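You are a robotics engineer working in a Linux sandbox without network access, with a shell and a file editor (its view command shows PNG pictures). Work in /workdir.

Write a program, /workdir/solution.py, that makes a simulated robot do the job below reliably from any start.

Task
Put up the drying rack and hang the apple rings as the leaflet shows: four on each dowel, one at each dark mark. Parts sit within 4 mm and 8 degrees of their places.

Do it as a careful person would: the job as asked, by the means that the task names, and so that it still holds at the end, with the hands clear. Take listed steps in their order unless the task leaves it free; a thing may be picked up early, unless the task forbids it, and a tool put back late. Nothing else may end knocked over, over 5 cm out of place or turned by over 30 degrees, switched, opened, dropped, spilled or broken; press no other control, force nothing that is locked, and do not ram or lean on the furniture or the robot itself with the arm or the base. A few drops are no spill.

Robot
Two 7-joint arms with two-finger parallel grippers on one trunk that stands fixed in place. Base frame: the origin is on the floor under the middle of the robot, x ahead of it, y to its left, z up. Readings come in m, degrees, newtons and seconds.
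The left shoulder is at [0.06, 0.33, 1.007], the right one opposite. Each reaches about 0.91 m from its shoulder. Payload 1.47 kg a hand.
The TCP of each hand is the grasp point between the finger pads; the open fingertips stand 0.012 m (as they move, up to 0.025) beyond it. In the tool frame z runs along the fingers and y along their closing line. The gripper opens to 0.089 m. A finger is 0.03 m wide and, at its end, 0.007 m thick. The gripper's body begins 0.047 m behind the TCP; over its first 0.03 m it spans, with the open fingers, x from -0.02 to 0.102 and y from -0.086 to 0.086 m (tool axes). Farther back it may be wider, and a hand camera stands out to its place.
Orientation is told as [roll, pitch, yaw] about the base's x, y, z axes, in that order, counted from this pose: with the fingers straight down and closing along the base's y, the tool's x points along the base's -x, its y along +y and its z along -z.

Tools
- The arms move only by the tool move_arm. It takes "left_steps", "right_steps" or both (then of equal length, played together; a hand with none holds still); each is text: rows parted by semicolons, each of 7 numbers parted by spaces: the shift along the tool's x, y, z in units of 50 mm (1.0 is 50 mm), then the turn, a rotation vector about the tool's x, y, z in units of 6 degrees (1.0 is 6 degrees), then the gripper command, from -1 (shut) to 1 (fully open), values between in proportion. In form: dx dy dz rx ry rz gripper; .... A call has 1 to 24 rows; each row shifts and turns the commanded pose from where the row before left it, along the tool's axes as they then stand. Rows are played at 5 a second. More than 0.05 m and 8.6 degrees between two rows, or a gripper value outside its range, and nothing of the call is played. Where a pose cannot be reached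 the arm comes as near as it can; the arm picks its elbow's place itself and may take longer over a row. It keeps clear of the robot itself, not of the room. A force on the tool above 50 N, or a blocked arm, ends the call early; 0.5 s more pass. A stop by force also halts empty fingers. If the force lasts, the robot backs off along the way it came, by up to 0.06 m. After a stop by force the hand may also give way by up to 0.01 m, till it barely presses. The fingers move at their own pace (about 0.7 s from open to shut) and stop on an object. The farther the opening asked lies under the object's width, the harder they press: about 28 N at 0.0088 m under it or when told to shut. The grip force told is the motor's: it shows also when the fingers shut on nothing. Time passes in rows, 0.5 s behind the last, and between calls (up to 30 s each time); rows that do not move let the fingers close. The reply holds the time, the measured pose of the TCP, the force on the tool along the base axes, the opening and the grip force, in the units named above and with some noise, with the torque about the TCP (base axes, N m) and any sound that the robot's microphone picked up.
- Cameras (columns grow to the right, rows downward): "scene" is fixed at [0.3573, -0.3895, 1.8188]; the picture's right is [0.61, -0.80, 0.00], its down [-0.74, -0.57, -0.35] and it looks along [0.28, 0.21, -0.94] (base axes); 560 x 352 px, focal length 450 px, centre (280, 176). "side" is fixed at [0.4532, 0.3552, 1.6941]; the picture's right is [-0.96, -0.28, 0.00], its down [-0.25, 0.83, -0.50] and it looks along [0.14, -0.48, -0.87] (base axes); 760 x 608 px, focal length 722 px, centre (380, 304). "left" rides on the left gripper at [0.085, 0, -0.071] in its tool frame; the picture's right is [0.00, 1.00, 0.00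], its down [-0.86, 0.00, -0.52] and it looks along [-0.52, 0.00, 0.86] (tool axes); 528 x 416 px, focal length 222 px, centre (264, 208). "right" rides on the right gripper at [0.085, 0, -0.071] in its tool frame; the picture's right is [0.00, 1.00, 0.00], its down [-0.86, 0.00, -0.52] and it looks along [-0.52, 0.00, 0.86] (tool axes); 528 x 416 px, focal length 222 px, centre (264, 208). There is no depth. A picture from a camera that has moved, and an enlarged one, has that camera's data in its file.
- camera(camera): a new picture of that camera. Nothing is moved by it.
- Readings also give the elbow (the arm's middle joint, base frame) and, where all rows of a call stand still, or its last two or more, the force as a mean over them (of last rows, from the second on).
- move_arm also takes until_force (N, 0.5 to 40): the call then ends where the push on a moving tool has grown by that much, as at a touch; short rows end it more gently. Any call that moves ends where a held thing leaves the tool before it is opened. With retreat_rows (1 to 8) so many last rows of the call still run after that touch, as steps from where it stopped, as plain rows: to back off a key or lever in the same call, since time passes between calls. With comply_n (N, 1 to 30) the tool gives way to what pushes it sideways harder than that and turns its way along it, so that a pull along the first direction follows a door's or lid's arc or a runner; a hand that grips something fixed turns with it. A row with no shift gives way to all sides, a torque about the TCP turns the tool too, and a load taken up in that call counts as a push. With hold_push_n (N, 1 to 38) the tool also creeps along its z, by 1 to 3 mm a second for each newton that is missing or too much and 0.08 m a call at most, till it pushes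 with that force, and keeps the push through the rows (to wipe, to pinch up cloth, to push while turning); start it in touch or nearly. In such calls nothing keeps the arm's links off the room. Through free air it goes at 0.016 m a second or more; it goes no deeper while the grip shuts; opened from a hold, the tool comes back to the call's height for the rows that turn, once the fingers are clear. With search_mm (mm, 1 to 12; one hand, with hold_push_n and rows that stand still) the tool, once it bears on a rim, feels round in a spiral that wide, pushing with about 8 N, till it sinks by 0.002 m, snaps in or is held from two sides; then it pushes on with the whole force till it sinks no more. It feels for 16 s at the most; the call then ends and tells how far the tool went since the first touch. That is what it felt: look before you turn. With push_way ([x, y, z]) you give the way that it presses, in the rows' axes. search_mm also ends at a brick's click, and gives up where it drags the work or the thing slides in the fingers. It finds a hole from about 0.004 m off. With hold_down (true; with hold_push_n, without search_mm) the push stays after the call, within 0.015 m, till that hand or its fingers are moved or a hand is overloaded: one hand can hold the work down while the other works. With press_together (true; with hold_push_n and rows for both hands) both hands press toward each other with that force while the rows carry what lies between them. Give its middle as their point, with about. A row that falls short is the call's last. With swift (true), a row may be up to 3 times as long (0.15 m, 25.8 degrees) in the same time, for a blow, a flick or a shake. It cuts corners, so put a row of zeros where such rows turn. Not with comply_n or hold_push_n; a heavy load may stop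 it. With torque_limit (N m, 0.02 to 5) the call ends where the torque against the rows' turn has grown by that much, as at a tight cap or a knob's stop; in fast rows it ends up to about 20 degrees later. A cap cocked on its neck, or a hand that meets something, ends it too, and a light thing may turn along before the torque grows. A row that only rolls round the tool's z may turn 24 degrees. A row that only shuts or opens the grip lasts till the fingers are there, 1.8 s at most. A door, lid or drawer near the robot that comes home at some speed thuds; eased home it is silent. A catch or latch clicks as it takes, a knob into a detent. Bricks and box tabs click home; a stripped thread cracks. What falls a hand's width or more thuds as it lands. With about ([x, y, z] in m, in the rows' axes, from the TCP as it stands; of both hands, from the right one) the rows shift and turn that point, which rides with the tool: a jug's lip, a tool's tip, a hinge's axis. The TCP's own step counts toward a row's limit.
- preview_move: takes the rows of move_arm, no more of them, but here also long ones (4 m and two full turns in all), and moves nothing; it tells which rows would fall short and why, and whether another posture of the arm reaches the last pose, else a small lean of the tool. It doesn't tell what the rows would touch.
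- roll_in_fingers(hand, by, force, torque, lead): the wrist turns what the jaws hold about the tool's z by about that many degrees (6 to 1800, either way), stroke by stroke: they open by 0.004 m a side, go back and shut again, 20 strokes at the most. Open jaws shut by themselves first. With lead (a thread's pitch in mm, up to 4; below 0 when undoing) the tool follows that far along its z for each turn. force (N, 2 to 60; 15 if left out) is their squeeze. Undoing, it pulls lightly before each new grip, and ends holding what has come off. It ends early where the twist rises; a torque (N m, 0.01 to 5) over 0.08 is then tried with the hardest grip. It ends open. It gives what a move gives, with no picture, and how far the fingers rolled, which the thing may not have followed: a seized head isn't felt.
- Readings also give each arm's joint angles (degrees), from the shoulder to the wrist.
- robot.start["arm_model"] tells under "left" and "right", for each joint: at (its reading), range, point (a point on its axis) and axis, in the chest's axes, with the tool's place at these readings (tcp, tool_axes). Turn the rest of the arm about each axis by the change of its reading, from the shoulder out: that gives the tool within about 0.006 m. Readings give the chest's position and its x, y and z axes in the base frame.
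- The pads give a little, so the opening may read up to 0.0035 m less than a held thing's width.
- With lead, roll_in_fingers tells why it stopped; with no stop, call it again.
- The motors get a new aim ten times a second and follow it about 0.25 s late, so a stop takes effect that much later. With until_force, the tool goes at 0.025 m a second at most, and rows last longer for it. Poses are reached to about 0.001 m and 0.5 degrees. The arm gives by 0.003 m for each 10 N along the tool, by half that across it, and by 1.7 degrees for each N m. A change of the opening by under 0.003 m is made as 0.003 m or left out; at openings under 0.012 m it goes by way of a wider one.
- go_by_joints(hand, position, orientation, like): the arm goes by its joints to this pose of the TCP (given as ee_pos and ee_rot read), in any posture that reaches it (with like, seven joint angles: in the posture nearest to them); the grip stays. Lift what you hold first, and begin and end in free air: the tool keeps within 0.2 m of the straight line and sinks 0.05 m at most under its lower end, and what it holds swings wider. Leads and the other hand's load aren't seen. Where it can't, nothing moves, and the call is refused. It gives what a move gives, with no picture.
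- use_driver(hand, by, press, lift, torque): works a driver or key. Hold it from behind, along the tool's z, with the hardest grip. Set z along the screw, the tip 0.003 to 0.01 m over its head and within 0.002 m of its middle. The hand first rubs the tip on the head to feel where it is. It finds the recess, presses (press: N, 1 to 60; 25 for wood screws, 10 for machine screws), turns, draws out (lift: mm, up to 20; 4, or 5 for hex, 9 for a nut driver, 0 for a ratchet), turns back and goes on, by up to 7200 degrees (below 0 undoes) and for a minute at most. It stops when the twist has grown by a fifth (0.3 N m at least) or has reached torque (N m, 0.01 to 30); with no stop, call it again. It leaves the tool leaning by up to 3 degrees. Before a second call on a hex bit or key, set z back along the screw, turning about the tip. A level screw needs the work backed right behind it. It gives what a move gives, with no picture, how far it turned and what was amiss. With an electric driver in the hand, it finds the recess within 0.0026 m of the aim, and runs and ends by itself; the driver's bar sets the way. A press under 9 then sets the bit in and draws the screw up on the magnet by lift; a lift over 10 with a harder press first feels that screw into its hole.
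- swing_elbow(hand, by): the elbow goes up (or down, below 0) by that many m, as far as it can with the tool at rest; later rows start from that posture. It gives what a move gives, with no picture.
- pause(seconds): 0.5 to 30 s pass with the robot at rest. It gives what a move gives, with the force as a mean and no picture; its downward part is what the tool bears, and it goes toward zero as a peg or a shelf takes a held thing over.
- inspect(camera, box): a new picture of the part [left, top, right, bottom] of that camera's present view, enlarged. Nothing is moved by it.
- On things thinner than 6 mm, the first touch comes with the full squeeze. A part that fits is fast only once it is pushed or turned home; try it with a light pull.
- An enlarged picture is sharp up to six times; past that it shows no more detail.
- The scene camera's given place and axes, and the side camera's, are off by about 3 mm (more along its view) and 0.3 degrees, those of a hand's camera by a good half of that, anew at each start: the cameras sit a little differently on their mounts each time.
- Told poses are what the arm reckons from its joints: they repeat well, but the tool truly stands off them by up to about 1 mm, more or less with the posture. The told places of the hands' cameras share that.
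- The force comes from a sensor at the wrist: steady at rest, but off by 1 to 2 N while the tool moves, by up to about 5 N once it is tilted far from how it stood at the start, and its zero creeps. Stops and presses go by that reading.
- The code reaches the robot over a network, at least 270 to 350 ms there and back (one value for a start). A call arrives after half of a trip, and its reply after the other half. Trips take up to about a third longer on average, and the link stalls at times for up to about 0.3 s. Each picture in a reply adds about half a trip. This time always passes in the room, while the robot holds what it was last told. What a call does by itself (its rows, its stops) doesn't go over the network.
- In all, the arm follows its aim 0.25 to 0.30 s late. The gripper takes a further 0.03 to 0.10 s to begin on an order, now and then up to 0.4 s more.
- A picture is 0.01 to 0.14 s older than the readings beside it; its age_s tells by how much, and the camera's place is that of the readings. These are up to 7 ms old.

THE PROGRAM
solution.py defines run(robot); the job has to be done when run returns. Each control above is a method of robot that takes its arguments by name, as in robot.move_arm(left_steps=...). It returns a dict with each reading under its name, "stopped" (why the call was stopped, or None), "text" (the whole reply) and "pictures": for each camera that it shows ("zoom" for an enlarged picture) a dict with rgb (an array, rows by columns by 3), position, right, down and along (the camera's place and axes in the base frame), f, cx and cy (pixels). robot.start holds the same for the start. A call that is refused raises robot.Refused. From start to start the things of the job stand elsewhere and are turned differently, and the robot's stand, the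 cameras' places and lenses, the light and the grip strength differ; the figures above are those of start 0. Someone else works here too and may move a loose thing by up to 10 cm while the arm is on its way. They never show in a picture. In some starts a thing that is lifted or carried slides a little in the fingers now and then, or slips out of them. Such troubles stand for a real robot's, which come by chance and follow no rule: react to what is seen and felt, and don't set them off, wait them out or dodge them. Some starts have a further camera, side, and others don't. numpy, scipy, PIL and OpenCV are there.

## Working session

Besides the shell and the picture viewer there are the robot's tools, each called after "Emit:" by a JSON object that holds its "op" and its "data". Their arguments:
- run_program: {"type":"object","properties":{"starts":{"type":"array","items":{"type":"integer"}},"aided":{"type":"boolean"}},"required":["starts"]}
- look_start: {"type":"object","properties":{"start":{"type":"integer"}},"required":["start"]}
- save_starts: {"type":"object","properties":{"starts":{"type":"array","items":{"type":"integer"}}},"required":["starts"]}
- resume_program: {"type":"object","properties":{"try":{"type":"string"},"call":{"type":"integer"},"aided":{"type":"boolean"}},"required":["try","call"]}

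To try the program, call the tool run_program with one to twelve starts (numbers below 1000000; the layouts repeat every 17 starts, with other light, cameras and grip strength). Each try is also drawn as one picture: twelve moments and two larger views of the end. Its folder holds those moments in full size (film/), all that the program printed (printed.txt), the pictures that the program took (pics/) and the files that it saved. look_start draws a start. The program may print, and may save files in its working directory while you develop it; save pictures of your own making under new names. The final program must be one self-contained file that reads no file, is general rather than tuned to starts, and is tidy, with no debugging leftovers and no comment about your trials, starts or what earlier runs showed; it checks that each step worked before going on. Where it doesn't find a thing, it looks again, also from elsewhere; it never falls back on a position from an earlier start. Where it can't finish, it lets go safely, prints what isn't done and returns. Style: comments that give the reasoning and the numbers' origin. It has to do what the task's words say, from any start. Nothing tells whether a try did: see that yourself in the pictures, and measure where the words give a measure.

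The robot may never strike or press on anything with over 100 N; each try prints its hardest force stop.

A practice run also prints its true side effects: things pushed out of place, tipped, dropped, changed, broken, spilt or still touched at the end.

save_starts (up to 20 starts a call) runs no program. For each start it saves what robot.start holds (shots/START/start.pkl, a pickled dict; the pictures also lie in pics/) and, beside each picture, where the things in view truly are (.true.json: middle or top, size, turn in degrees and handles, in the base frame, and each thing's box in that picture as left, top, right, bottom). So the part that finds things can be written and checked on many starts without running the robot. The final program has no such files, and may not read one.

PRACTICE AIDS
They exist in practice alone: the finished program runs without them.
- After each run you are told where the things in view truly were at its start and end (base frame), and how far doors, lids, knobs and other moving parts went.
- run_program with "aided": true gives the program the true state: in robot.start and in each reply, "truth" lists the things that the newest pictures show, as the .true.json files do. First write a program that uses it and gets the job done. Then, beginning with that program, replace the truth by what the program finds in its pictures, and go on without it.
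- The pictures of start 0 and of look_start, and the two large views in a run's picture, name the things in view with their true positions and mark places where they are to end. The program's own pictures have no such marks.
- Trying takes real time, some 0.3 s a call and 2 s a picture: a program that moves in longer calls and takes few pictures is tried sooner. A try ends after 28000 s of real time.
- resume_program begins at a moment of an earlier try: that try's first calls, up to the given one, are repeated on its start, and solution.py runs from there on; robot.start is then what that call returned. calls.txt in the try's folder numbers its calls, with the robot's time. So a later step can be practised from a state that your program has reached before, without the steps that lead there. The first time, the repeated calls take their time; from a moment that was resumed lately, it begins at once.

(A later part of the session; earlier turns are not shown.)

```bash
cd /workdir && cat src/a_base.py src/b_parts.py
```

```text
"""Put up the apple-ring drying rack: four posts, then the far and the near dowel with four rings each.

The rings cannot pass the posts, so a dowel is threaded in the air, as the leaflet draws it: one
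hand holds it by an end, the other slides the rings to the marks, and it is then laid in the forks.
Everything is found with the hand cameras, by fitting the parts' known outlines to the pictures.
Lengths are in m, angles in degrees, places in the base frame unless said otherwise.
"""
import collections
import itertools

import cv2
import numpy as np
from scipy.optimize import linprog
from scipy.spatial.transform import Rotation

X, Y, Z = np.eye(3)

# Sizes of the kit, measured in enlarged pictures of the hand cameras.
TABLE = 0.75
MAT_HALF = np.array([0.0875, 0.0875, 0.003])
REST_HALF, REST_SEAT = np.array([0.036, 0.081, 0.0095]), 0.014      # the dowels' stand, and its notches' height
BASE_HALF = np.array([0.072, 0.130, 0.010])
SOCKET_X, SOCKET_Y, SOCKET_HALF, SOCKET_DEEP = 0.038, 0.105, 0.0095, 0.015
POST_HALF = np.array([0.009, 0.009, 0.043])
SLOT_HALF, SLOT_MOUTH, SLOT_DEEP = 0.0047, 0.0067, 0.012
DOWEL_HALF, DOWEL_R, DOWEL_TAPER = 0.128, 0.004, 0.003
MARKS, MARK_HALF = (-0.063, -0.021, 0.021, 0.063), 0.002
RING_R, FLESH_R, HOLE_R, RING_HALF = 0.0288, 0.0279, 0.0099, 0.0045
HANG = HOLE_R - DOWEL_R             # how far a ring's middle hangs under the dowel's axis
RING_GIVE = 0.004                   # asked so far under its width, the fingers hold a ring gently (about 6 N)
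ROWS = SIDES = (1, -1)              # far and near; left and right


class Trouble(Exception):
    """A step did not work; the job looks around and takes it up again."""


# ---------------------------------------------------------------- poses

def norm(v):
    return np.linalg.norm(v, axis=-1)


def unit(v):
    v = np.asarray(v, float)
    return v / norm(v)[..., None]


def turn(axis, degrees):
    """Rotation matrix about a unit axis."""
    x, y, z = axis
    K = np.array([[0, -z, y], [z, 0, -x], [-y, x, 0]])
    a = np.radians(degrees)
    return np.eye(3) + np.sin(a) * K + (1 - np.cos(a)) * K @ K


def turn_of(R):
    """Rotation vector of a matrix, in degrees."""
    return np.degrees(Rotation.from_matrix(R).as_rotvec())


def turn_by(vector):
    return Rotation.from_rotvec(np.radians(vector)).as_matrix()


def frame(z, x):
    """Axes with the given z, and x as near to the given one as can be."""
    z = unit(z)
    x = unit(x - z * (x @ z))
    return np.column_stack([x, np.cross(z, x), z])


def pointing(axis, way):
    return axis if axis @ way >= 0 else -axis


def heading_of(v):
    return np.degrees(np.arctan2(v[1], v[0]))


def angle_between(a, b):
    return np.degrees(np.arccos(np.clip(unit(a) @ unit(b), -1, 1)))


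def leaning(heading, tilt):
    """Tool axes with the fingers tilted from straight down toward a heading, the camera on top."""
    return turn(Z, heading) @ turn(Y, -tilt) @ np.diag([1.0, -1.0, -1.0])


class Pose:
    """A place p and axes R (as columns)."""

    def __init__(self, p, R=np.eye(3)):
        self.p, self.R = np.array(p, float), R

    def __mul__(self, other):
        return Pose(self.at(other.p), self.R @ other.R)

    def at(self, local):
        return self.p + np.asarray(local) @ self.R.T

    def local(self, points):
        return (points - self.p) @ self.R

    def inverse(self):
        return Pose(-self.p @ self.R, self.R.T)

    def shifted(self, by):
        return Pose(self.p + by, self.R)

    def turned(self, R, about):
        return Pose(about + R @ (self.p - about), R @ self.R)

    def squared(self, way):
        """Turned on the spot until that axis which is nearest to a direction lies along it."""
        axis = pointing(self.R[:, np.abs(way @ self.R).argmax()], way)
        return self.turned(turn(unit(np.cross(axis, way) + 1e-12), angle_between(axis, way)), self.p)

    def toward(self, other, share):
        return Pose(self.p + share * (other.p - self.p), self.R @ turn_by(share * turn_of(self.R.T @ other.R)))

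    def gap_to(self, other):
        """Distance and angle to another pose."""
        return norm(other.p - self.p), norm(turn_of(self.R.T @ other.R))

    def is_near(self, other, distance, angle):
        return bool(np.all(np.less(self.gap_to(other), (distance, angle))))


def placing(local, R, place):
    """The pose with axes R whose point `local` lies at `place`."""
    return Pose(place - R @ np.asarray(local), R)


# ---------------------------------------------------------------- shapes

class Block:
    """A box, or a disc about its z, for clearances and for what hides what."""

    def __init__(self, pose, half, disc=False):
        self.pose, self.half, self.disc = pose, np.array(half, float), disc

    def moved(self, pose):
        return Block(pose * self.pose, self.half, self.disc)

    def distance(self, points):
        q = np.abs(self.pose.local(points))
        if self.disc:
            q = np.stack([norm(q[..., :2]), q[..., 2]], -1) - self.half[1:]
        else:
            q = q - self.half
        return norm(np.maximum(q, 0)) + np.minimum(q.max(-1), 0)

    def hides(self, eye, points, margin):
        start = self.pose.local(eye)
        way = self.pose.local(points) - start
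        way[np.abs(way) < 1e-9] = 1e-9
        a, b = (-self.half - margin - start) / way, (self.half + margin - start) / way
        enter, leave = np.minimum(a, b).max(1), np.maximum(a, b).min(1)
        hit = (enter < leave) & (enter < 1) & (leave > 0)
        if self.disc:
            ends = [start[:2] + t[:, None] * way[:, :2] for t in (enter, (enter + leave) / 2, leave)]
            hit &= norm(np.array(ends)).min(0) < self.half[0] + margin
        return hit

    def skin(self, spacing):
        """Points spread over the surface."""
        if self.disc:
            rim = circle(self.half[0], 0, 32)[0]
            return self.pose.at(np.vstack([rim + self.half[2] * Z, rim - self.half[2] * Z]))
        ticks = [np.linspace(-1, 1, int(np.ceil(2 * h / spacing)) + 1) for h in self.half]
        grid = np.stack(np.meshgrid(*ticks), -1).reshape(-1, 3)
        return self.pose.at(grid[np.abs(grid).max(1) == 1] * self.half)


def span(x, y, z):
    """The block between the given bounds."""
    bounds = np.array([x, y, z], float)
    return Block(Pose(bounds.mean(1)), np.abs(bounds[:, 1] - bounds[:, 0]) / 2)


def line(a, b, spacing):
    """Points along a straight edge, clear of its corners, with its direction at each."""
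    a, b = np.array(a, float), np.array(b, float)
    count = max(1, int(round(norm(b - a) / spacing)))
    return a + np.outer((np.arange(count) + 0.5) / count, b - a), np.tile(unit(b - a), (count, 1))


def circle(radius, z, count):
    a = 2 * np.pi * np.arange(count) / count
    out = np.column_stack([np.cos(a), np.sin(a), 0 * a])
    return radius * out + z * Z, np.cross(Z, out)


def joined(edges):
    return np.vstack([e[0] for e in edges]), np.vstack([e[1] for e in edges])


def only(edge, keep):
    return edge[0][keep], edge[1][keep]


def square(centre, hx, hy, spacing):
    corners = [centre + [sx * hx, sy * hy, 0] for sx, sy in ((1, 1), (-1, 1), (-1, -1), (1, -1))]
    return [line(corners[i - 1], corners[i], spacing) for i in range(4)]


def resting(part, floors, yaws, tilts=(0,)):
    """Poses over the origin in which a part, tilted about its x, touches a floor so high over the table."""
    for floor, tilt in itertools.product(floors, tilts):
        for yaw in yaws if tilt else yaws[:part.flat_yaws]:
            R = turn(Z, yaw) @ turn(X, tilt)
            yield Pose((TABLE + floor + np.abs(R[2]) @ part.half) * Z, R)


class Part:
    """A thing on the table. `edges(eye)` gives the edges seen from there, all in its own frame.

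    To be found, it tells its stuff, the ways it may lie when laid out and after a fall (both as
    arguments of `resting`), how far a fit may move it from such a guess (see `fit`), and the share
    of its outline that shows from afar. To be taken, it tells its width, and the opening with
    which the fingers come.
    """
    disc = False
    flat_yaws = None                # how many of the yaws look different while it is not tilted
    fallen = [], []
    shown = 0.42

    def __init__(self, pose):
        self.pose = pose
        self.carried = False

    def block(self):
        return Block(self.pose, self.half, self.disc)

    def twins(self):
        """The poses in which it fills much the same space."""
        return [self.pose]

    def edges(self, eye):
        hx, hy, hz = self.half
        found = square(hz * Z, hx, hy, 0.005)
        for edge, out, reach in zip(square(-hz * Z, hx, hy, 0.01), (X, Y, -X, -Y), (hx, hy, hx, hy)):
            if eye @ out > reach:
                found.append(edge)
        return joined(found)


class Mat(Part):
    half, stuff, count = MAT_HALF, 'mat', 2
    laid_out = [0], range(0, 90, 4)
    play = [0.006, 0.006, 0, 0, 0, 3]


class Base(Part):
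    """x points away from the robot, y to the left along the dowels."""
    half, stuff, count = BASE_HALF, 'dark wood', 1
    laid_out = [0], range(-45, 45, 3)
    play = [0.006, 0.006, 0, 0, 0, 3]

    def edges(self, eye):
        found = [super().edges(eye)]
        for sx, sy in itertools.product((-1, 1), repeat=2):
            found += square(np.array([sx * SOCKET_X, sy * SOCKET_Y, self.half[2]]), SOCKET_HALF, SOCKET_HALF, 0.003)
        return joined(found)

    def seat(self, row, side):
        """Where a post belongs; row is 1 for far and -1 for near, side is 1 for left."""
        return self.pose * Pose([row * SOCKET_X, side * SOCKET_Y, self.half[2] - SOCKET_DEEP + POST_HALF[2]])

    def bed(self, row):
        """Where a dowel belongs."""
        height = self.half[2] - SOCKET_DEEP + 2 * POST_HALF[2] - SLOT_DEEP + DOWEL_R
        return self.pose * Pose([row * SOCKET_X, 0, height])


class Post(Part):
    """z points to the fork, y along its slot."""
    half, stuff, count = POST_HALF, 'light wood', 4
    width, opening = 2 * POST_HALF[0], 0.028
    flat_yaws = 1
    laid_out = [0], [0]
    fallen = [0.003, 0.02], range(0, 360, 10), (0, 90, 77, 60)
    shown = 0.35                    # its faces all have one colour
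    play_in_rack = [0.001, 0.001, 0.001, 1, 1, 2]

    @property
    def upright(self):
        return self.pose.R[2, 2] > 0.99

    @property
    def play(self):
        return [0.004, 0.004, 0.002, 0, 0, 8] if self.upright else [0.004, 0.004, 0.004, 6, 6, 6]

    def twins(self):
        turns = itertools.product([0], range(0, 180, 15)) if self.upright else itertools.product((0, 180), (0, 90))
        return [self.pose * Pose(np.zeros(3), turn(X, flip) @ turn(Z, roll)) for flip, roll in turns]

    def edges(self, eye):
        h, _, top = self.half
        floor, flare, foot = top - SLOT_DEEP, top - 0.004, -top + 0.0015       # the foot is chamfered
        facing = {(axis, s): s * eye[axis] > h for axis in (0, 1) for s in (-1, 1)}
        found = []
        for sx, sy in itertools.product((-1, 1), repeat=2):
            if facing[0, sx] or facing[1, sy]:
                found.append(line([sx * h, sy * h, foot], [sx * h, sy * h, top], 0.004))
            if eye[2] > top or facing[1, sy]:
                found.append(line([sx * SLOT_HALF, sy * h, flare], [sx * SLOT_MOUTH, sy * h, top], 0.002))
            if facing[1, sy] or eye[2] > top:
                found.append(line([sx * SLOT_HALF, sy * h, floor], [sx * SLOT_HALF, sy * h, flare], 0.003))
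        for s in (-1, 1):
            if eye[2] > top or facing[0, s]:
                found.append(line([s * h, -h, top], [s * h, h, top], 0.002))
            if eye[2] > top and s * eye[0] > SLOT_HALF:
                found.append(line([s * SLOT_HALF, -h, flare], [s * SLOT_HALF, h, flare], 0.002))
            if facing[1, s] or eye[2] > top:
                found.append(line([-SLOT_HALF, s * h, floor], [SLOT_HALF, s * h, floor], 0.002))
            if facing[0, s] or eye[2] < top:
                found.append(line([s * h, -h, foot], [s * h, h, foot], 0.002))
            if facing[1, s] or eye[2] < top:
                found.append(line([-h, s * h, foot], [h, s * h, foot], 0.002))
        found = joined(found)
        solid = [span((-h, h), (-h, h), (foot, floor))]
        solid += [span((s * SLOT_MOUTH, s * h), (-h, h), (floor, top)) for s in (-1, 1)]
        return only(found, ~np.any([b.hides(eye, found[0], -0.0002) for b in solid], 0))


class Dowel(Part):
    """y runs along it."""
    half, stuff, count = np.array([DOWEL_R, DOWEL_HALF, DOWEL_R]), 'light wood', 2
    width, opening = 2 * DOWEL_R, 0.018
    laid_out = [REST_SEAT], range(-45, 45, 2)
    fallen = [0.003, 0.02], range(-90, 90, 3), (0, 5, -5, 14, -14)
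    play = [0.004, 0.006, 0.004, 2, 0, 2]
    play_in_rack = [0.001, 0.004, 0.0003, 0, 0, 0.5]

    def hanging(self, toward_left, askew=0):
        """The pose of a ring that hangs so far from the middle."""
        along = pointing(self.pose.R[:, 1], Y)
        return Pose(self.pose.p + toward_left * along - HANG * Z, turn(Z, askew) @ frame(along, Z))

    def station_of(self, place):
        return pointing(self.pose.R[:, 1], Y) @ (place - self.pose.p)

    def edges(self, eye):
        front = unit(eye * [1, 0, 1])
        across = np.cross(Y, front)
        end = DOWEL_HALF - DOWEL_TAPER
        found = [line(s * DOWEL_R * across - end * Y, s * DOWEL_R * across + end * Y, 0.004) for s in (-1, 1)]
        for y, a in itertools.product(np.add.outer(MARKS, (-MARK_HALF, MARK_HALF)).ravel(), (-0.7, -0.25, 0.25, 0.7)):
            out = np.cos(a) * front + np.sin(a) * across
            found.append(([y * Y + DOWEL_R * out], [np.cross(Y, out)]))
        for s, a in itertools.product((-1, 1), (-0.5, -0.17, 0.17, 0.5)):
            # The outline of an end is its near rim, or its far rim where the end face is seen.
            out = (-1 if s * eye[1] > DOWEL_HALF else 1) * np.cos(a) * front + np.sin(a) * across
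            found.append(([s * DOWEL_HALF * Y + 0.0025 * out], [np.cross(Y, out)]))
        return joined(found)


class Ring(Part):
    """z is its axis."""
    half, stuff, count = np.array([RING_R, RING_R, RING_HALF]), 'apple', 8
    width, opening = 2 * RING_R, 2 * RING_R + 0.012
    disc, flat_yaws = True, 1
    laid_out = [0.004], [0]
    fallen = [0.003, 0.02], range(0, 360, 30), (0, 22, 45, 70, 90)
    shown = 0.55
    play = [0.004, 0.004, 0.004, 8, 8, 0]
    play_in_rack = [0.0005, 0.001, 0.004, 8, 1.5, 0]

    def edges(self, eye):
        near = RING_HALF * np.sign(eye[2])
        found = []
        for z in (near, -near):
            rim = circle(RING_R, z, 60)
            peel_seen = np.sum(unit(eye - rim[0]) * unit(rim[0] * [1, 1, 0]), 1) > 0.1
            if z == near and abs(eye[2]) > 0.1 * norm(eye):
                found += [only(rim, ~peel_seen), circle(FLESH_R, z, 60), circle(HOLE_R, z, 30)]
            else:
                found.append(only(rim, peel_seen))
        return joined(found)


def fingertip(gap):
    """How far the tips stand beyond the TCP: 12 mm when open, and they swing on 55 mm links."""
    return np.sqrt(0.055 ** 2 - (gap / 2 - 0.0089) ** 2) - 0.030


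class Fingertips(Part):
    """The two tips as the hand's own camera sees them, in tool axes."""

    def __init__(self, pose, gap):
        super().__init__(pose)
        self.gap = gap

    def edges(self, eye):
        tip, g = fingertip(self.gap), self.gap / 2
        found = []
        for s in (-1, 1):
            found += [line([0.015, s * (g + 0.0074), tip - 0.003], [0.015, s * (g + 0.0074), tip - 0.013], 0.001),
                      line([0.0141, s * (g + 0.002), tip - 0.0009], [0.0141, s * (g + 0.0065), tip - 0.0009], 0.0005)]
        return joined(found)


def hand_blocks(gap):
    """The gripper in tool axes, from the stated sizes and from pictures of it."""
    tip, g = fingertip(gap), gap / 2
    blocks = []
    for s in (-1, 1):
        blocks += [span((-0.015, 0.015), (s * g, s * (g + 0.007)), (tip - 0.039, tip)),
                   span((-0.008, 0.008), (s * g, s * (g + 0.012)), (tip - 0.055, tip - 0.005)),
                   span((-0.014, 0.014), (s * g, s * (g + 0.024)), (tip - 0.060, tip - 0.036)),
                   span((-0.014, 0.014), (0, s * (0.052 + 0.38 * gap)), (-0.075, -0.038))]
    return blocks + [span((-0.025, 0.025), (-0.05, 0.05), (-0.11, -0.047)),      # body
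                     span((-0.04, 0.04), (-0.05, 0.05), (-0.25, -0.11)),         # wrist
                     span((-0.058, 0), (-0.019, 0.019), (-0.125, -0.082)),       # connector
                     Block(Pose([0.091, 0, -0.081], turn(Y, -31)), [0.014] * 3),  # camera
                     span((0.03, 0.1), (-0.008, 0.008), (-0.16, -0.09))]         # its rod
```

```bash
cd /workdir && cat src/c_fit.py src/d_find.py
```

```text
# ---------------------------------------------------------------- pictures and outline fits

def told_camera(raw):
    return Pose(raw['position'], frame(raw['along'], np.array(raw['right'])))


class Picture:
    """A picture with its camera, and the blocks that were in the way when it was taken."""

    def __init__(self, raw, camera, hands=()):
        self.rgb = cv2.GaussianBlur(raw['rgb'].astype(np.float32), (0, 0), 0.8)
        self.eye, self.axes = camera.p, camera.R.T
        self.f = raw['f']
        self.centre = np.array([raw['cx'], raw['cy']]) - 0.5
        self.size = np.array(self.rgb.shape[1::-1])
        self.hands = [b for b in hands if b.distance(self.eye) > 0.005]       # without the camera itself
        self.slopes = [cv2.Sobel(self.rgb, cv2.CV_32F, *d, scale=1 / 8) for d in ((1, 0), (0, 1))]

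    def depth(self, points):
        return (points - self.eye) @ self.axes[2]

    def pixel(self, points):
        d = (points - self.eye) @ self.axes.T
        return self.centre + self.f * d[..., :2] / np.maximum(d[..., 2:], 1e-4)

    def shows(self, points, border=2):
        uv = self.pixel(points)
        return np.all((uv > border) & (uv < self.size - 1 - border), -1)

    def sample(self, image, uv):
        uv = uv.astype(np.float32)
        return cv2.remap(image, uv[..., 0], uv[..., 1], cv2.INTER_LINEAR, borderMode=cv2.BORDER_REPLICATE)

    def outline(self, part, pose, others):
        """The part's visible edge points, and the normals of those edges in the picture."""
        points, ways = part.edges(pose.local(self.eye))
        points, ways = pose.at(points), ways @ pose.R.T
        along = self.pixel(points + 1e-4 * ways) - self.pixel(points)
        # An edge that points nearly at the camera is short in the picture: thin its points out.
        extent = norm(along) * np.maximum(self.depth(points), 1e-4) / (1e-4 * self.f)
        keep = self.shows(points) & (np.diff(np.floor(np.cumsum(np.minimum(2.5 * extent, 1))), prepend=0) > 0)
        for block in [*self.hands, *others]:
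            keep &= ~block.hides(self.eye, points, 0.0005)
        return points[keep], unit(along[keep] @ [[0, 1], [-1, 0]])

    def edges_across(self, uv, normals, reach):
        """Offsets (pixels) and strengths (0 to 1) of the picture's edges along each normal."""
        steps = np.arange(-reach - 1, reach + 2)
        where = uv[:, None] + steps[:, None] * normals[:, None]
        gx, gy = (self.sample(s, where) for s in self.slopes)
        nx, ny = normals.T[:, :, None, None]
        # Contrast relative to the brightness, so that a part in the hand's shadow counts the same.
        level = norm(self.sample(self.rgb, where)).mean(1, keepdims=True) + 50
        across = norm(gx * nx + gy * ny) / level
        lengthwise = norm(gy * nx - gx * ny) / level
        a, b, c = across[:, :-2], across[:, 1:-1], across[:, 2:]
        offsets = steps[1:-1] + np.clip(0.5 * (a - c) / np.minimum(a - 2 * b + c, -1e-9), -0.5, 0.5)
        clean = np.maximum(b - lengthwise[:, 1:-1], 0) ** 2
        return offsets, np.where((b > a) & (b >= c), clean / (clean + 0.025 ** 2), 0)


def fit(part, pictures, play, reach, others=(), start=None):
    """Move a part until its outline lies on the pictures' edges.

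    `play` is how far it may be from its present pose: three lengths and three angles in its own
    axes, 0 where it cannot move. Edges are sought within `reach`. Each outline point is drawn to
    the edges near it, and "near" shrinks step by step, so clutter and shadows drop out.
    Returns the pose, the share of the outline that found an edge, and the number of points seen.
    """
    play = np.r_[play[:3], np.radians(play[3:])]
    pose = start or part.pose
    support = count = 0
    for radius in (reach, reach / 2, reach / 4):
        rows = []
        for picture in pictures:
            points, normals = picture.outline(part, pose, others)
            if not len(points):
                continue
            uv, scale = picture.pixel(points), picture.depth(points) / picture.f
            # How far each point moves along its normal, in m, as the part shifts and turns.
            ray = (uv - picture.centre) / picture.f
            pull = np.column_stack([normals, -np.sum(normals * ray, 1)]) @ picture.axes @ pose.R
            slope = np.hstack([pull, np.cross(pose.local(points), pull)])
            window = int(np.clip(1.5 * radius / scale.min(), 3, 40))
            offsets, strengths = picture.edges_across(uv, normals, window)
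            rows.append((slope * play, offsets * scale[:, None], strengths, scale[:, None]))
        count = sum(len(r[0]) for r in rows)
        if count < 8:
            return pose, 0, count
        drift = part.pose.inverse() * pose
        drift = np.r_[drift.p, np.radians(turn_of(drift.R))] / np.maximum(play, 1e-9) * (play > 0)
        step = np.zeros(6)
        for blur in radius * 0.7 ** np.arange(1, 7):
            A, b, support = np.eye(6), -drift, 0
            for slope, offsets, strengths, scale in rows:
                miss = offsets - (slope @ step)[:, None]
                near = strengths * np.exp(-0.5 * (miss / np.maximum(blur, 0.8 * scale)) ** 2)
                # Neighbouring points share their errors: all of them together count as about 30
                # readings that are each good to 0.3 mm or half a pixel.
                weight = near / (near.sum(1, keepdims=True) + 0.15) * min(1, 30 / count)
                weight /= 0.0003 ** 2 + (0.5 * scale) ** 2
                A = A + (slope.T * weight.sum(1)) @ slope
                b = b + slope.T @ (weight * offsets).sum(1)
                support += (strengths * (np.abs(miss) < np.maximum(0.0005, scale))).max(1).sum() / count
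            step = np.linalg.solve(A, b)
        step *= play
        pose = pose * Pose(step[:3], turn_by(np.degrees(step[3:])))
    return pose, support, count


def best_fit(part, pictures, play, reach, others, starts):
    """The best of the fits from several first guesses."""
    return max((fit(part, pictures, play, reach, others, s) for s in starts), key=lambda found: found[1])


# ---------------------------------------------------------------- finding things from scratch

# Tints as (log R/G, log G/B), counted from the table's: neither shade nor a colour cast changes them.
TINTS = {'table': [(0, 0), (0.06, -0.04)], 'mat': [(-0.13, -0.25)], 'grey': [(0.2, -0.14)],
         'apple': [(0.26, 0), (0.6, 0.05), (0.9, 0.1)], 'light wood': [(0.33, 0.13), (0.35, 0.21)], 'dark wood': [(0.48, 0.27)]}
TABLE_TINT = (-0.19, 0.15)          # in white light

# The plan of the table: cells of 2 mm, over all that the arms reach.
CELL, GRID_FROM, GRID_CELLS = 0.002, np.array([0.4, -0.8]), np.array([330, 750])


def stuffs(picture):
    """For each stuff, how much each pixel looks like it (0 to 1)."""
    tint = -np.diff(np.log(picture.rgb + 4))
    table = np.array(TABLE_TINT, np.float32)
    for radius in (0.1, 0.06, 0.04):
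        near = norm(tint - table) < radius
        table = tint[near].mean(0) if near.any() else table
    like = {name: np.exp(-0.5 * (np.min([norm(tint - table - t) for t in tints], 0) / 0.06) ** 2) + 1e-30
            for name, tints in TINTS.items()}
    total = sum(like.values())
    return {name: (value / total).astype(np.float32) for name, value in like.items()}


def unhidden(picture, blocks, margin):
    """1 for the pixels that lie so many pixels or more beside all the blocks."""
    mask = np.ones(picture.rgb.shape[:2], np.float32)
    for block in blocks:
        points = block.skin(0.02)
        uv = picture.pixel(points[picture.depth(points) > 0.005])
        if len(uv) > 2:
            cv2.fillConvexPoly(mask, cv2.convexHull(uv.astype(np.int32)), 0)
    return cv2.erode(mask, np.ones((2 * margin + 1,) * 2))


class Survey:
    """Pictures from several places, laid over one another in the plan.

    A point inside a part has the part's tint in all of them; a point beside or above it does not.
    What the known blocks of a stuff cover does not count, lest they be found a second time.
    """

    def __init__(self, pictures, known):
        self.pictures = pictures
        self.masks = [unhidden(p, p.hands, 4) for p in pictures]
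        self.stuffs = [{name: like * unhidden(p, known.get(name, ()), 2) for name, like in stuffs(p).items()} for p in pictures]
        self.layers = {}

    def views(self, stuff, z):
        """Each picture's plan of a stuff at a height, and which cells of it that picture shows."""
        for picture, mask, like in zip(self.pictures, self.masks, self.stuffs):
            lens = np.array([[picture.f, 0, picture.centre[0]], [0, picture.f, picture.centre[1]], [0, 0, 1]])
            to_pixel = lens @ picture.axes @ np.column_stack([CELL * Y, CELL * X, np.r_[GRID_FROM, z] - picture.eye])
            plan = cv2.warpPerspective(np.dstack([like[stuff] * mask, mask]), to_pixel, GRID_CELLS[::-1],
                                       flags=cv2.INTER_LINEAR | cv2.WARP_INVERSE_MAP)
            yield plan[..., 0], plan[..., 1]

    def layer(self, stuff, z):
        """The share of the pictures that show the stuff, for each cell at a height."""
        key = stuff, round(z / CELL)
        if key not in self.layers:
            like, seen = np.sum(list(self.views(stuff, key[1] * CELL)), 0)
            self.layers[key] = like / (seen + 0.2)
        return self.layers[key]

    def bare(self):
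        """The cells in which some picture shows the table or a mat."""
        bare = np.max([a[0] + b[0] for a, b in zip(self.views('table', TABLE), self.views('mat', TABLE))], 0) > 0.6
        return cv2.morphologyEx(bare.astype(np.uint8), cv2.MORPH_OPEN, np.ones((5, 5)))

    def likeness(self, part):
        """For each cell: how much more of the part's stuff is inside it than round it, were it there."""
        size = np.abs(part.pose.R) @ part.half
        ticks = [CELL * np.arange(-n, n + 1) for n in (size[:2] / CELL).astype(int) + 5]
        cells = np.stack(np.meshgrid(*ticks, 0, indexing='ij'), -1)[:, :, 0]
        heights = part.pose.p[2] - np.arange(0.001 - size[2], size[2], 2 * part.half.min())
        out = np.array([part.block().distance(cells + z * Z) for z in heights])
        inside, halo = out < 0, (out > 0.002) & (out < 0.008)
        kernels = (inside / max(1, inside.sum()) - halo / halo.sum()).astype(np.float32)
        return sum(cv2.filter2D(self.layer(part.stuff, z), -1, k, borderType=cv2.BORDER_CONSTANT)
                   for z, k in zip(heights, kernels))

    def guesses(self, kind, ways, allowed):
        """The likely poses for a kind of part, the likeliest first. A part has a likeness of 0.43
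        or more; other things of its tint stay under 0.35."""
        ways = list(resting(kind, *ways))
        best, which = np.zeros(GRID_CELLS, np.float32), np.zeros(GRID_CELLS, int)
        for i, way in enumerate(ways):
            likeness = self.likeness(kind(way)) * allowed
            which[likeness > best] = i
            best = np.maximum(best, likeness)
        peaks = np.argwhere((best > 0.36) & (best == cv2.dilate(best, np.ones((9, 9)))))
        for cell in sorted(peaks, key=lambda cell: -best[tuple(cell)])[:20]:
            yield ways[which[tuple(cell)]].shifted(np.r_[GRID_FROM + CELL * cell, 0])
```

```bash
cd /workdir && cat src/e_world.py
```

```text
# ---------------------------------------------------------------- what is where

class World:
    """The things on the table. How far the job has come is read from where they are."""
    KINDS = (Base, Post, Dowel, Ring, Mat)          # those that hide others first

    def __init__(self):
        self.things = []
        self.rest = []                              # the block of the dowels' stand, once it is known
        self.middle = np.array([0.7, 0, TABLE])     # of the work: straight ahead until the base is seen
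        self.belied = []                            # places where a close look did not find what was expected
        self.bare = np.zeros(GRID_CELLS, np.uint8)
        self.table = None                           # the cells that belong to the table's top
        self.tall = None                            # each cell's distance to walls, leaflets and the like

    def all(self, kind):
        return [t for t in self.things if type(t) is kind]

    def parts(self):
        return [t for t in self.things if type(t) is not Mat]

    def others(self, part):
        return [p.block() for p in self.parts() if p is not part]

    def forget(self, *parts):
        self.things = [t for t in self.things if t not in parts]

    def missing(self):
        return [kind for kind in self.KINDS if len(self.all(kind)) < kind.count]

    def is_complete(self):
        return self.missing() in ([], [Mat])

    @property
    def base(self):
        return next(iter(self.all(Base)), None)

    # -- the rack

    def post_in(self, row, side):
        seat = self.base.seat(row, side)
        return next((p for p in self.all(Post) if norm(p.pose.p - seat.p) < SOCKET_DEEP / 2
                     and abs(p.pose.R[:, 1] @ seat.R[:, 1]) > 0.9), None)

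    def dowel_in(self, row):
        bed = self.base.bed(row)
        return next((d for d in self.all(Dowel) if abs(d.pose.R[:, 1] @ bed.R[:, 1]) > 0.998
                     and np.all(np.abs(bed.local(d.pose.p)) < [0.006, 0.032, 0.006])), None)

    def rings_on(self, dowel, toward=1):
        """The rings round a dowel, in their order toward a side."""
        rings = [r for r in self.all(Ring) if dowel.block().distance(r.pose.p) < HOLE_R
                 and abs(r.pose.R[:, 2] @ dowel.pose.R[:, 1]) > 0.6]
        return sorted(rings, key=lambda r: toward * dowel.station_of(r.pose.p))

    def placed(self):
        rings = [ring for dowel in self.all(Dowel) for ring in self.rings_on(dowel)]
        if not self.base:
            return rings
        return rings + [self.post_in(row, side) for row in ROWS for side in SIDES] + [self.dowel_in(row) for row in ROWS]

    def loose(self, kind):
        placed = self.placed()
        return [p for p in self.all(kind) if not p.carried and p not in placed]

    def is_full(self, row):
        dowel = self.base and self.dowel_in(row)
        return bool(dowel) and len(self.rings_on(dowel)) == len(MARKS)

    def faults(self):
        if not self.base:
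            yield 'the base was not found'
            return
        for row, name in zip(ROWS, ('far', 'near')):
            yield from (f'a {name} post is missing' for side in SIDES if not self.post_in(row, side))
            if not self.is_full(row):
                yield f'the {name} dowel ' + ('lacks rings' if self.dowel_in(row) else 'is not in its forks')

    # -- measuring

    def in_sight(self, part, pictures, points=15):
        return sum(len(p.outline(part, part.pose, self.others(part))[0]) for p in pictures) >= points

    def measure(self, part, pictures, play, reach=0.004, needed=0.6, starts=()):
        """Refine a part's pose from pictures; False if they do not show it there."""
        pose, support, _ = best_fit(part, pictures, play, reach, self.others(part), [part.pose, *starts])
        if support >= needed:
            part.pose = pose
        return support >= needed

    def seek(self, part, pictures, guesses, play, reach=0.004, needed=0.6):
        """The same for a part that may be at any of some poses."""
        others = self.others(part)
        pose, support, _ = max((fit(type(part)(g), pictures, play, reach, others) for g in guesses), key=lambda f: f[1])
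        if support >= needed:
            part.pose = pose
        return support >= needed

    def measure_base(self, pictures, play, needed=0.6):
        """The same for the base, with all that stands on it; True also where it is out of sight."""
        riders = {p: self.base.pose.inverse() * p.pose for p in self.placed() if p and not p.carried}
        if self.in_sight(self.base, pictures) and not self.measure(self.base, pictures, play, needed=needed):
            return False
        for rider, place in riders.items():
            rider.pose = self.base.pose * place
        return True

    def ground(self, part):
        """A part lies on something, which tells its height and tilt better than the pictures do:
        its underside takes the lowest plane that clears all beneath it. Where that hangs on the
        last 2 mm of an edge, the pictures decide."""
        level = part.pose.squared(Z)
        thick = np.abs(level.R[2]) @ part.half
        outline = (Block(level, part.half, part.disc).skin(0.01) - level.p) * [1, 1, 0]
        under = np.vstack([share * outline for share in (1, 0.8, 0.6, 0.4)])
        lower = [t for t in self.all(Base) + self.all(Ring) if t.pose.p[2] < level.p[2] - thick / 2]
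        on_stand = type(part) is Dowel and abs(level.p[2] - thick - TABLE - REST_SEAT) < 0.004
        rests = []
        for margin in (-0.002, 0.002):
            heights = np.full(len(under), TABLE + REST_SEAT * on_stand)
            for floor in self.all(Mat) + lower:
                over = floor.block().distance(under + np.r_[level.p[:2], floor.pose.p[2]]) < margin
                heights[over] = np.maximum(heights[over], floor.pose.p[2] + floor.half[2])
            a, b, height = linprog(Z, -(under + Z), -heights, bounds=(None, None)).x
            rests.append(Pose(np.r_[level.p[:2], height + thick], level.squared(unit([-a, -b, 1])).R))
        best = min(rests, key=lambda pose: pose.gap_to(part.pose)[1])
        if best.is_near(part.pose, 0.007, 9):
            part.pose = best

    # -- finding

    def distance_to_tall(self, points):
        if self.tall is None:
            return np.ones(len(points))
        cells = np.clip(np.rint((points[:, :2] - GRID_FROM) / CELL).astype(int), 0, GRID_CELLS - 1)
        return self.tall[cells[:, 0], cells[:, 1]]

    def map_table(self, survey):
        """What hides more of the table than the kit can (0.25 m square) counts as tall. A wall
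        beside the table is taken to go on toward the robot."""
        self.bare |= survey.bare()
        widths = self.bare.sum(1)
        front = np.argmax(widths > widths.max() / 2)
        self.bare[:front] = 0
        self.table = cv2.morphologyEx(np.pad(self.bare, 125), cv2.MORPH_CLOSE, np.ones((125, 125)))[125:-125, 125:-125]
        free = self.table.copy()
        free[:front + 10] = self.table[front:front + 20].max(0)
        self.tall = cv2.distanceTransform(free, cv2.DIST_L2, 5) * CELL

    def drop_moved(self, pictures):
        """Forget what is no longer where it was. Only near pictures can tell that."""
        if self.base and not self.measure_base(pictures, Base.play, Base.shown):
            self.forget(self.base)
        for thing in [t for kind in self.KINDS[1:] for t in self.loose(kind)]:
            near = [p for p in pictures if norm(p.eye - thing.pose.p) < 0.43]
            if self.in_sight(thing, near, 40):
                pose, support, _ = fit(thing, near, thing.play, 0.005, self.others(thing))
                if support < 0.8 * thing.shown or norm(pose.p - thing.pose.p) > 0.008:
                    self.forget(thing)

    def search(self, pictures, kinds=KINDS, fallen=False):
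        """Search the pictures for those of some kinds that are missing."""
        survey = Survey(pictures, {Ring.stuff: [r.block() for r in self.all(Ring)],
                                   Post.stuff: [p.block() for p in self.all(Post) + self.all(Dowel)] + self.rest})
        self.map_table(survey)
        for kind in [k for k in kinds if k in self.missing()]:
            for guess in survey.guesses(kind, kind.fallen if fallen else kind.laid_out, self.table):
                # Where a close look has belied a find, more is asked the next time.
                needed = kind.shown + 0.12 * min(2, sum(norm(guess.p - place) < 0.008 for place in self.belied))
                self.add(kind, pictures, kind(guess).twins(), kind(guess).play, needed)
        for part in self.loose(Post) + self.loose(Dowel) + self.loose(Ring):
            self.ground(part)
        self.place_rest()
        if self.base:
            self.middle = self.base.pose.p

    def search_rack(self, picture):
        """What is in the rack has much the tint of the base, so each place there is tried instead."""
        def add(kind, guesses):
            return self.add(kind, [picture], guesses, kind.play_in_rack, kind.shown + 0.1)
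        for row in ROWS:
            for side in SIDES:
                add(Post, [self.base.seat(row, side)])
            add(Dowel, [self.base.bed(row) * Pose(y * Y) for y in np.arange(-0.03, 0.031, 0.006)])
        for dowel in set(self.all(Dowel)) - set(self.loose(Dowel)):
            while add(Ring, [dowel.hanging(y, askew) for y in np.arange(-0.12, 0.121, 0.005) for askew in (0, -15, 15)]):
                pass

    def add(self, kind, pictures, guesses, play, needed):
        """Take a missing thing into the list; False if the pictures show it at none of some poses."""
        if kind not in self.missing():
            return False
        fits = [fit(kind(g), pictures, play, 0.005, self.others(None)) for g in guesses if self.is_vacant(kind(g))]
        for pose, support, count in sorted(fits, key=lambda found: -found[1]):
            if support >= needed and count >= 25 and self.is_vacant(kind(pose)):
                self.things.append(kind(pose))
                return True
        return False

    def is_vacant(self, thing):
        """Whether nothing known is where a thing would be; a dowel may pass through a ring."""
        points = Block(thing.pose, thing.half / 2).skin(0.01)
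        return not any(np.mean(t.block().distance(points) < 0) > 0.3 for t in self.things
                       if {type(t), type(thing)} != {Ring, Dowel} and (type(t) is Mat) == (type(thing) is Mat))

    def place_rest(self):
        """The stand lies midway under its two dowels, 44 mm apart; under one, on either side."""
        on_it = [d.pose for d in self.loose(Dowel) if abs(d.pose.p[2] - DOWEL_R - TABLE - REST_SEAT) < 0.001]
        if on_it and not all(self.rest and self.rest[0].distance(p.p) < 0 for p in on_it):
            middle = np.mean([p.p for p in on_it], 0) * [1, 1, 0] + (TABLE + REST_HALF[2]) * Z
            self.rest = [Block(Pose(middle, on_it[0].R), REST_HALF + 0.022 * X * (len(on_it) == 1))]
```

```bash
cd /workdir && sed -n 1,290p src/f_hand.py
```

```text
# ---------------------------------------------------------------- arms and hands

class Arm:
    """The kinematics of one arm. The controller takes the least joint motion that follows the
    tool, and so does `solve`, so a move can be tried out here before it is made."""
    ELBOW_UP = np.array([[0, 10, 0, 120, 0, bend, 0.0] for bend in (25, -35)])     # wrist bent either way
    THICK = 0.085                   # the links are up to 75 mm thick from their axes

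    def __init__(self, start, name):
        model = start['arm_model'][name]
        chest = Pose(start['chest position'], np.array(start['chest axes']).T)
        self.at = np.array(model['at'])
        self.axes = unit(np.array(model['axis']) @ chest.R.T)
        self.points = chest.at(model['point'])
        x, _, z = np.array(model['tool_axes'])
        self.tool = chest * Pose(model['tcp'], frame(z, x))
        self.low, self.high = np.array(model['range']).T + [[8], [-8]]
        self.low[3] = 27            # the elbow is stretched at 23

    def forward(self, q):
        """The tool's pose, and each joint's place and axis."""
        link, points, axes = Pose(np.zeros(3)), [], []
        for axis, point, angle in zip(self.axes, self.points, q - self.at):
            points.append(link.at(point))
            axes.append(link.R @ axis)
            R = turn(axis, angle)
            link = link * Pose(point - R @ point, R)
        return link * self.tool, np.array(points), np.array(axes)

    def strain(self, q):
        """How far each joint is into the margin at its ends."""
        return np.maximum(0, np.maximum(self.low - q, q - self.high))

    @staticmethod
    def twist(q):
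        """How far the rolling joints are turned (they end at 175); a nearly stretched elbow counts alike."""
        return max(np.abs(q[::2]).max(), 200 - 1.5 * q[3])

    def solve(self, pose, q, upright=0):
        """Joints near q for a pose, or None; the first `upright` steps also turn the elbow up."""
        low, high = np.minimum(self.low, q - 0.5), np.maximum(self.high, q + 0.5)     # it may start in the margin
        for i in range(40):
            tool, points, axes = self.forward(q)
            # 0.3 m weighs turns against shifts.
            miss = np.r_[pose.p - tool.p, 0.3 * np.radians(turn_of(pose.R @ tool.R.T))]
            settling = i < upright
            if norm(miss) < 3e-4 and not settling:
                return q
            J = np.vstack([np.cross(axes, tool.p - points).T, 0.3 * axes.T])
            inverse = J.T @ np.linalg.inv(J @ J.T + (1e-5 + 0.1 * miss @ miss) * np.eye(6))
            step = np.degrees(inverse @ miss)
            if settling:
                wish = -q * [0, 0, 0.5, 0, 0.1, 0, 0]
                step += wish - inverse @ J @ wish
            q = np.clip(q + step * min(1, 20 / np.abs(step).max()), low, high)
        return None

    def upright_postures(self, pose):
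        """The elbow-up postures for a pose: the wrist can be bent either way."""
        first = next((q for q in (self.solve(pose, seed, 25) for seed in self.ELBOW_UP) if q is not None), None)
        if first is None:
            return []
        flipped = first * [1, 1, 1, 1, 1, -1, 1]
        flipped[[4, 6]] -= 180 * np.sign(flipped[[4, 6]])
        second = self.solve(pose, np.clip(flipped, self.low, self.high), 25)
        return [first] if second is None or np.abs(second - first).max() < 15 else [first, second]


# One way to do a thing: the hand passes through the stops. `onward()` gives the poses that it must
# be able to reach afterwards, or None if there are none that would do.
Option = collections.namedtuple('Option', 'cost stops part onward', defaults=(None, tuple))


def path_through(stops, length, angle):
    """Poses along the straight lines from stop to stop (the first left out), at most so far apart."""
    poses = []
    for a, b in zip(stops, stops[1:]):
        distance, turned = a.gap_to(b)
        count = int(max(1, np.ceil(distance / length), np.ceil(turned / angle)))
        poses += [a.toward(b, (i + 1) / count) for i in range(count)]
    return poses


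class Hand:
    WIDEST = 0.0888
    CRUISE = 0.875                              # the hung rings reach up to 0.858
    DOWNWARD = 31                               # the tool's tilt at which the camera looks straight down

    def __init__(self, robot, world, name, readings):
        self.robot, self.world, self.name, self.readings = robot, world, name, readings
        self.side = 1 if name == 'left' else -1
        self.arm = Arm(robot.start, name)
        self.other = None
        self.asked = self.WIDEST
        self.load = {}                          # part -> its pose in tool axes; the gripped one first
        self.mount = self.pose.inverse() * told_camera(robot.start['pictures'][name])
        self.skins = {}
        self.tried = []                         # where the options ended that it has set out for

    # -- readings

    def read(self, key):
        return self.readings[f'{self.name}_{key}']

    @property
    def pose(self):
        told = Rotation.from_euler('xyz', self.read('ee_rot'), degrees=True).as_matrix()
        return Pose(self.read('ee_pos'), told @ np.diag([-1.0, 1.0, -1.0]))

    @property
    def joints(self):
        return np.array(self.read('joint angles'))

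    @property
    def gap(self):
        return self.read('finger_gap')

    @property
    def held(self):
        return next(iter(self.load), None)

    def note(self, reply):
        self.readings.update(reply)
        for hand in (self, self.other):
            for part, grip in hand.load.items():
                part.pose = hand.pose * grip
        return reply

    def carry(self, part):
        """From now on the part rides with the tool as it lies at present, and so do the rings on it."""
        for rider in [part, *(self.world.rings_on(part) if type(part) is Dowel else ())]:
            self.load[rider], rider.carried = self.pose.inverse() * rider.pose, True

    def unload(self, *parts):
        for part in parts or list(self.load):
            self.load.pop(part, None)
            part.carried = False

    def holds_something(self):
        """Fingers that stopped short of what was asked, and press, have something between them."""
        return self.gap > self.asked + (0.004 if self.asked == 0 else 0.0003) and self.read('grasp_force') > 0.5

    def blocks(self):
        return [b.moved(self.pose) for b in hand_blocks(self.gap)]

    # -- pictures

    def picture(self, raw, reply):
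        self.note(reply)
        joints = self.other.arm.forward(self.other.joints)[1]
        links = [Block(Pose((a + b) / 2, frame(b - a, X + 0.01)), [0.06, 0.06, norm(b - a) / 2 + 0.04])
                 for a, b in ((joints[3], joints[4]), (joints[4], joints[6]))]
        return Picture(raw, self.pose * self.mount, self.blocks() + self.other.blocks() + links)

    def look(self, points=None):
        """A picture; with points, one enlarged as far as it still shows them all."""
        if points is None:
            reply = self.robot.camera(camera=self.name)
            return self.picture(reply['pictures'][self.name], reply)
        lens = self.robot.start['pictures'][self.name]
        size = np.array(lens['rgb'].shape[1::-1])
        seen = (self.pose * self.mount).local(points)
        uv = np.clip([lens['cx'], lens['cy']] + lens['f'] * seen[:, :2] / np.maximum(seen[:, 2:], 0.01), 0, size)
        half = size * np.clip(((np.ptp(uv, axis=0) + 30) / size).max(), 0.2, 1) / 2
        middle = np.clip((uv.min(0) + uv.max(0)) / 2, half, size - half)
        reply = self.robot.inspect(camera=self.name, box=[int(round(v)) for v in (*(middle - half), *(middle + half))])
        return self.picture(reply['pictures']['zoom'], reply)

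    def look_at(self, *parts):
        return self.look(np.vstack([p.block().skin(0.05) for p in parts]))

    def measure_grip(self, pictures, play, reach=0.004, starts=()):
        """See how the held part sits. Between the pads it can only slide, and swing about the closing line."""
        world, part, tool = self.world, self.held, self.pose
        riders = {p: part.pose.inverse() * p.pose for p in self.load}
        if not world.measure(part, pictures, play, reach, starts=starts):
            pads, slides = tool.at(fingertip(self.gap) * Z), (0, -0.004, 0.004, -0.008, 0.008)
            slid = [part.pose.turned(turn(tool.R[:, 1], a), pads).shifted(tool.R @ [x, 0, z])
                    for a, x, z in itertools.product(range(-15, 16, 3), slides, slides)]
            if not world.seek(part, pictures, slid, play, reach, needed=0.7):
                return False
        for rider, place in riders.items():
            rider.pose = part.pose * place
        for rider in riders:
            self.carry(rider)
        return True

    def calibrate(self):
        """Find how the camera really sits on its mount, from where it sees the fingertips."""
        self.open(0.058)
        picture = self.look(self.pose.at([[0.015, s * 0.036, 0.02] for s in (-1, 1)]))
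        tips = Fingertips(self.pose, self.gap)
        picture.hands = []
        starts = [tips.pose.shifted(np.array([a, 0, b]) @ picture.axes)
                  for a in (-0.003, -0.0015, 0, 0.0015, 0.003) for b in (-0.003, 0, 0.003)]
        pose, support, _ = best_fit(tips, [picture], [0.003, 0.003, 0.003, 0, 0, 0], 0.003, (), starts)
        if support > 0.8:
            self.mount = self.mount.shifted(-tips.pose.local(pose.p))
        return support > 0.8

    # -- planning

    def skin(self, gap, load):
        key = round(gap, 3)
        if key not in self.skins:
            self.skins[key] = np.vstack([b.skin(0.005 if b.pose.p[2] > -0.03 else 0.012) for b in hand_blocks(key)])
        return np.vstack([self.skins[key], *(Block(grip, p.half, p.disc).skin(0.008) for p, grip in load.items())])

    def room(self, poses, gap=None, target=None, load=None):
        """For each pose, how far hand and load stay from things (30 mm at most), and above table and mats."""
        load = self.load if load is None else load
        skin = self.skin(self.gap if gap is None else gap, load)
        world = self.world
        things = [p.block() for p in world.parts() if p not in load and p is not target]
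        things += world.rest + self.other.blocks()
        mats = [m.block() for m in world.all(Mat)]
        rooms, heights = [], []
        for pose in poses:
            points = pose.at(skin)
            low, high = points.min(0) - 0.03, points.max(0) + 0.03

            def nearest(blocks):
                for block in blocks:
                    size = np.abs(block.pose.R) @ block.half
                    if np.all(block.pose.p + size > low) and np.all(block.pose.p - size < high):
                        yield block.distance(points).min()
            rooms.append(min([0.03, world.distance_to_tall(points).min(), *nearest(things)]))
            heights.append(min([points[:, 2].min() - TABLE, *nearest(mats)]))
        return np.array(rooms), np.array(heights)

    def arm_room(self, q):
        """How far the axes of elbow, forearm and wrist stay from walls, table and high parts. A part
        only ever meets the wrist's housing, which is 25 mm thinner than the links. The forearm
        keeps 40 mm more from a wall: beside the robot, out of sight, a door frame may stand out."""
        _, joints, axes = self.arm.forward(q)
        forearm = pointing(axes[4], joints[3] - joints[4])
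        points = np.array([joints[6], joints[4], joints[4] + 0.15 * forearm, joints[4] + 0.3 * forearm, joints[3]])
        high = [p for p in self.world.parts() if p.pose.p[2] > TABLE + 0.03 and p not in self.load]
        near = [p.block().distance(joints[4]) + 0.025 for p in high if norm(p.pose.p - joints[4]) < 0.2]
        return min([*self.world.distance_to_tall(points) - [0, 0, 0.04, 0.04, 0.04], points[:, 2].min() - TABLE, *near])

    def follow(self, stops, q, steered=True):
        """Poses and joints along straight moves from stop to stop, or None if the arm cannot make
        them: either steered with the elbow up, or as the controller would by itself."""
        needed, allowed = min(Arm.THICK, self.arm_room(q) - 0.002), self.arm.strain(q) + 1
        track = [(stops[0], q)]
        for pose in path_through(stops, 0.04, 6):
            q = self.arm.solve(pose, q, 2 if steered else 0)
            if q is None or self.arm_room(q) < needed or np.any(self.arm.strain(q) > allowed):
                return None
            track.append((pose, q))
        return track

    def postures(self, *stops):
        """Elbow-up joints for the first pose from which the arm can go on through the others,
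        each with the worst twist on the way; the least twisted first."""
        tracks = [self.follow(stops, q) for q in self.arm.upright_postures(stops[0]) if self.arm_room(q) > Arm.THICK]
        return sorted(((max(self.arm.twist(q) for _, q in t), t[0][1]) for t in tracks if t), key=lambda found: found[0])

    def is_free(self, poses, needed):
        for start in range(3):      # every third pose first, so that a blocked way is soon dropped
            rooms, heights = self.room(poses[start::3])
            if np.any(rooms < needed) or np.any(heights < 0.003):
                return False
        return True

    def way_up(self, pose, more):
        """Stops from a pose to where hand and load pass over the finished rack, and that much more.
        Where the arm is stretched, the way leans toward its shoulder."""
        lowest = pose.at(self.skin(self.gap, self.load))[:, 2].min()
        rise = max(0, self.CRUISE - lowest) + more
        outward = (pose.p - self.arm.points[1]) * [1, 1, 0]
        lean = np.clip(norm(outward) - 0.74, 0, 0.06 + more)
        top = pose.shifted(rise * Z - lean * unit(outward))
        return [pose, pose.shifted(min(rise, 0.02) * Z), top] if lean else [pose, top]

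    def low_ways(self, goal):
        """Stops of free ways to the goal on straight lines: direct, else level and round what
        stands between, else as little higher as need be. They never bend toward the table's edge."""
        here = self.pose
        needed = min(0.008, self.room([here, goal])[0].min() - 0.001)
        aside = unit(np.cross(Z, goal.p - here.p + 1e-6 * X))
        ways = [[here, goal]]
        for height in max(here.p[2], goal.p[2]) + np.array([0, 0.015, 0.04, 0.07, 0.1, 0.15]):
            up, over = (p.shifted((height - p.p[2]) * Z) for p in (here, goal))
            bends = [up.toward(over, share).shifted(sign * by * aside)
                     for by, sign, share in itertools.product((0.025, 0.05, 0.09), (1, -1), (0.5, 0.15, 0.85))]
            ways.append([here, up, over, goal])
            ways += [[here, up, bend, over, goal] for bend in bends if bend.p[0] >= min(here.p[0], goal.p[0])]
        return (way for way in ways if self.is_free(path_through(way, 0.012, 5), needed))
```

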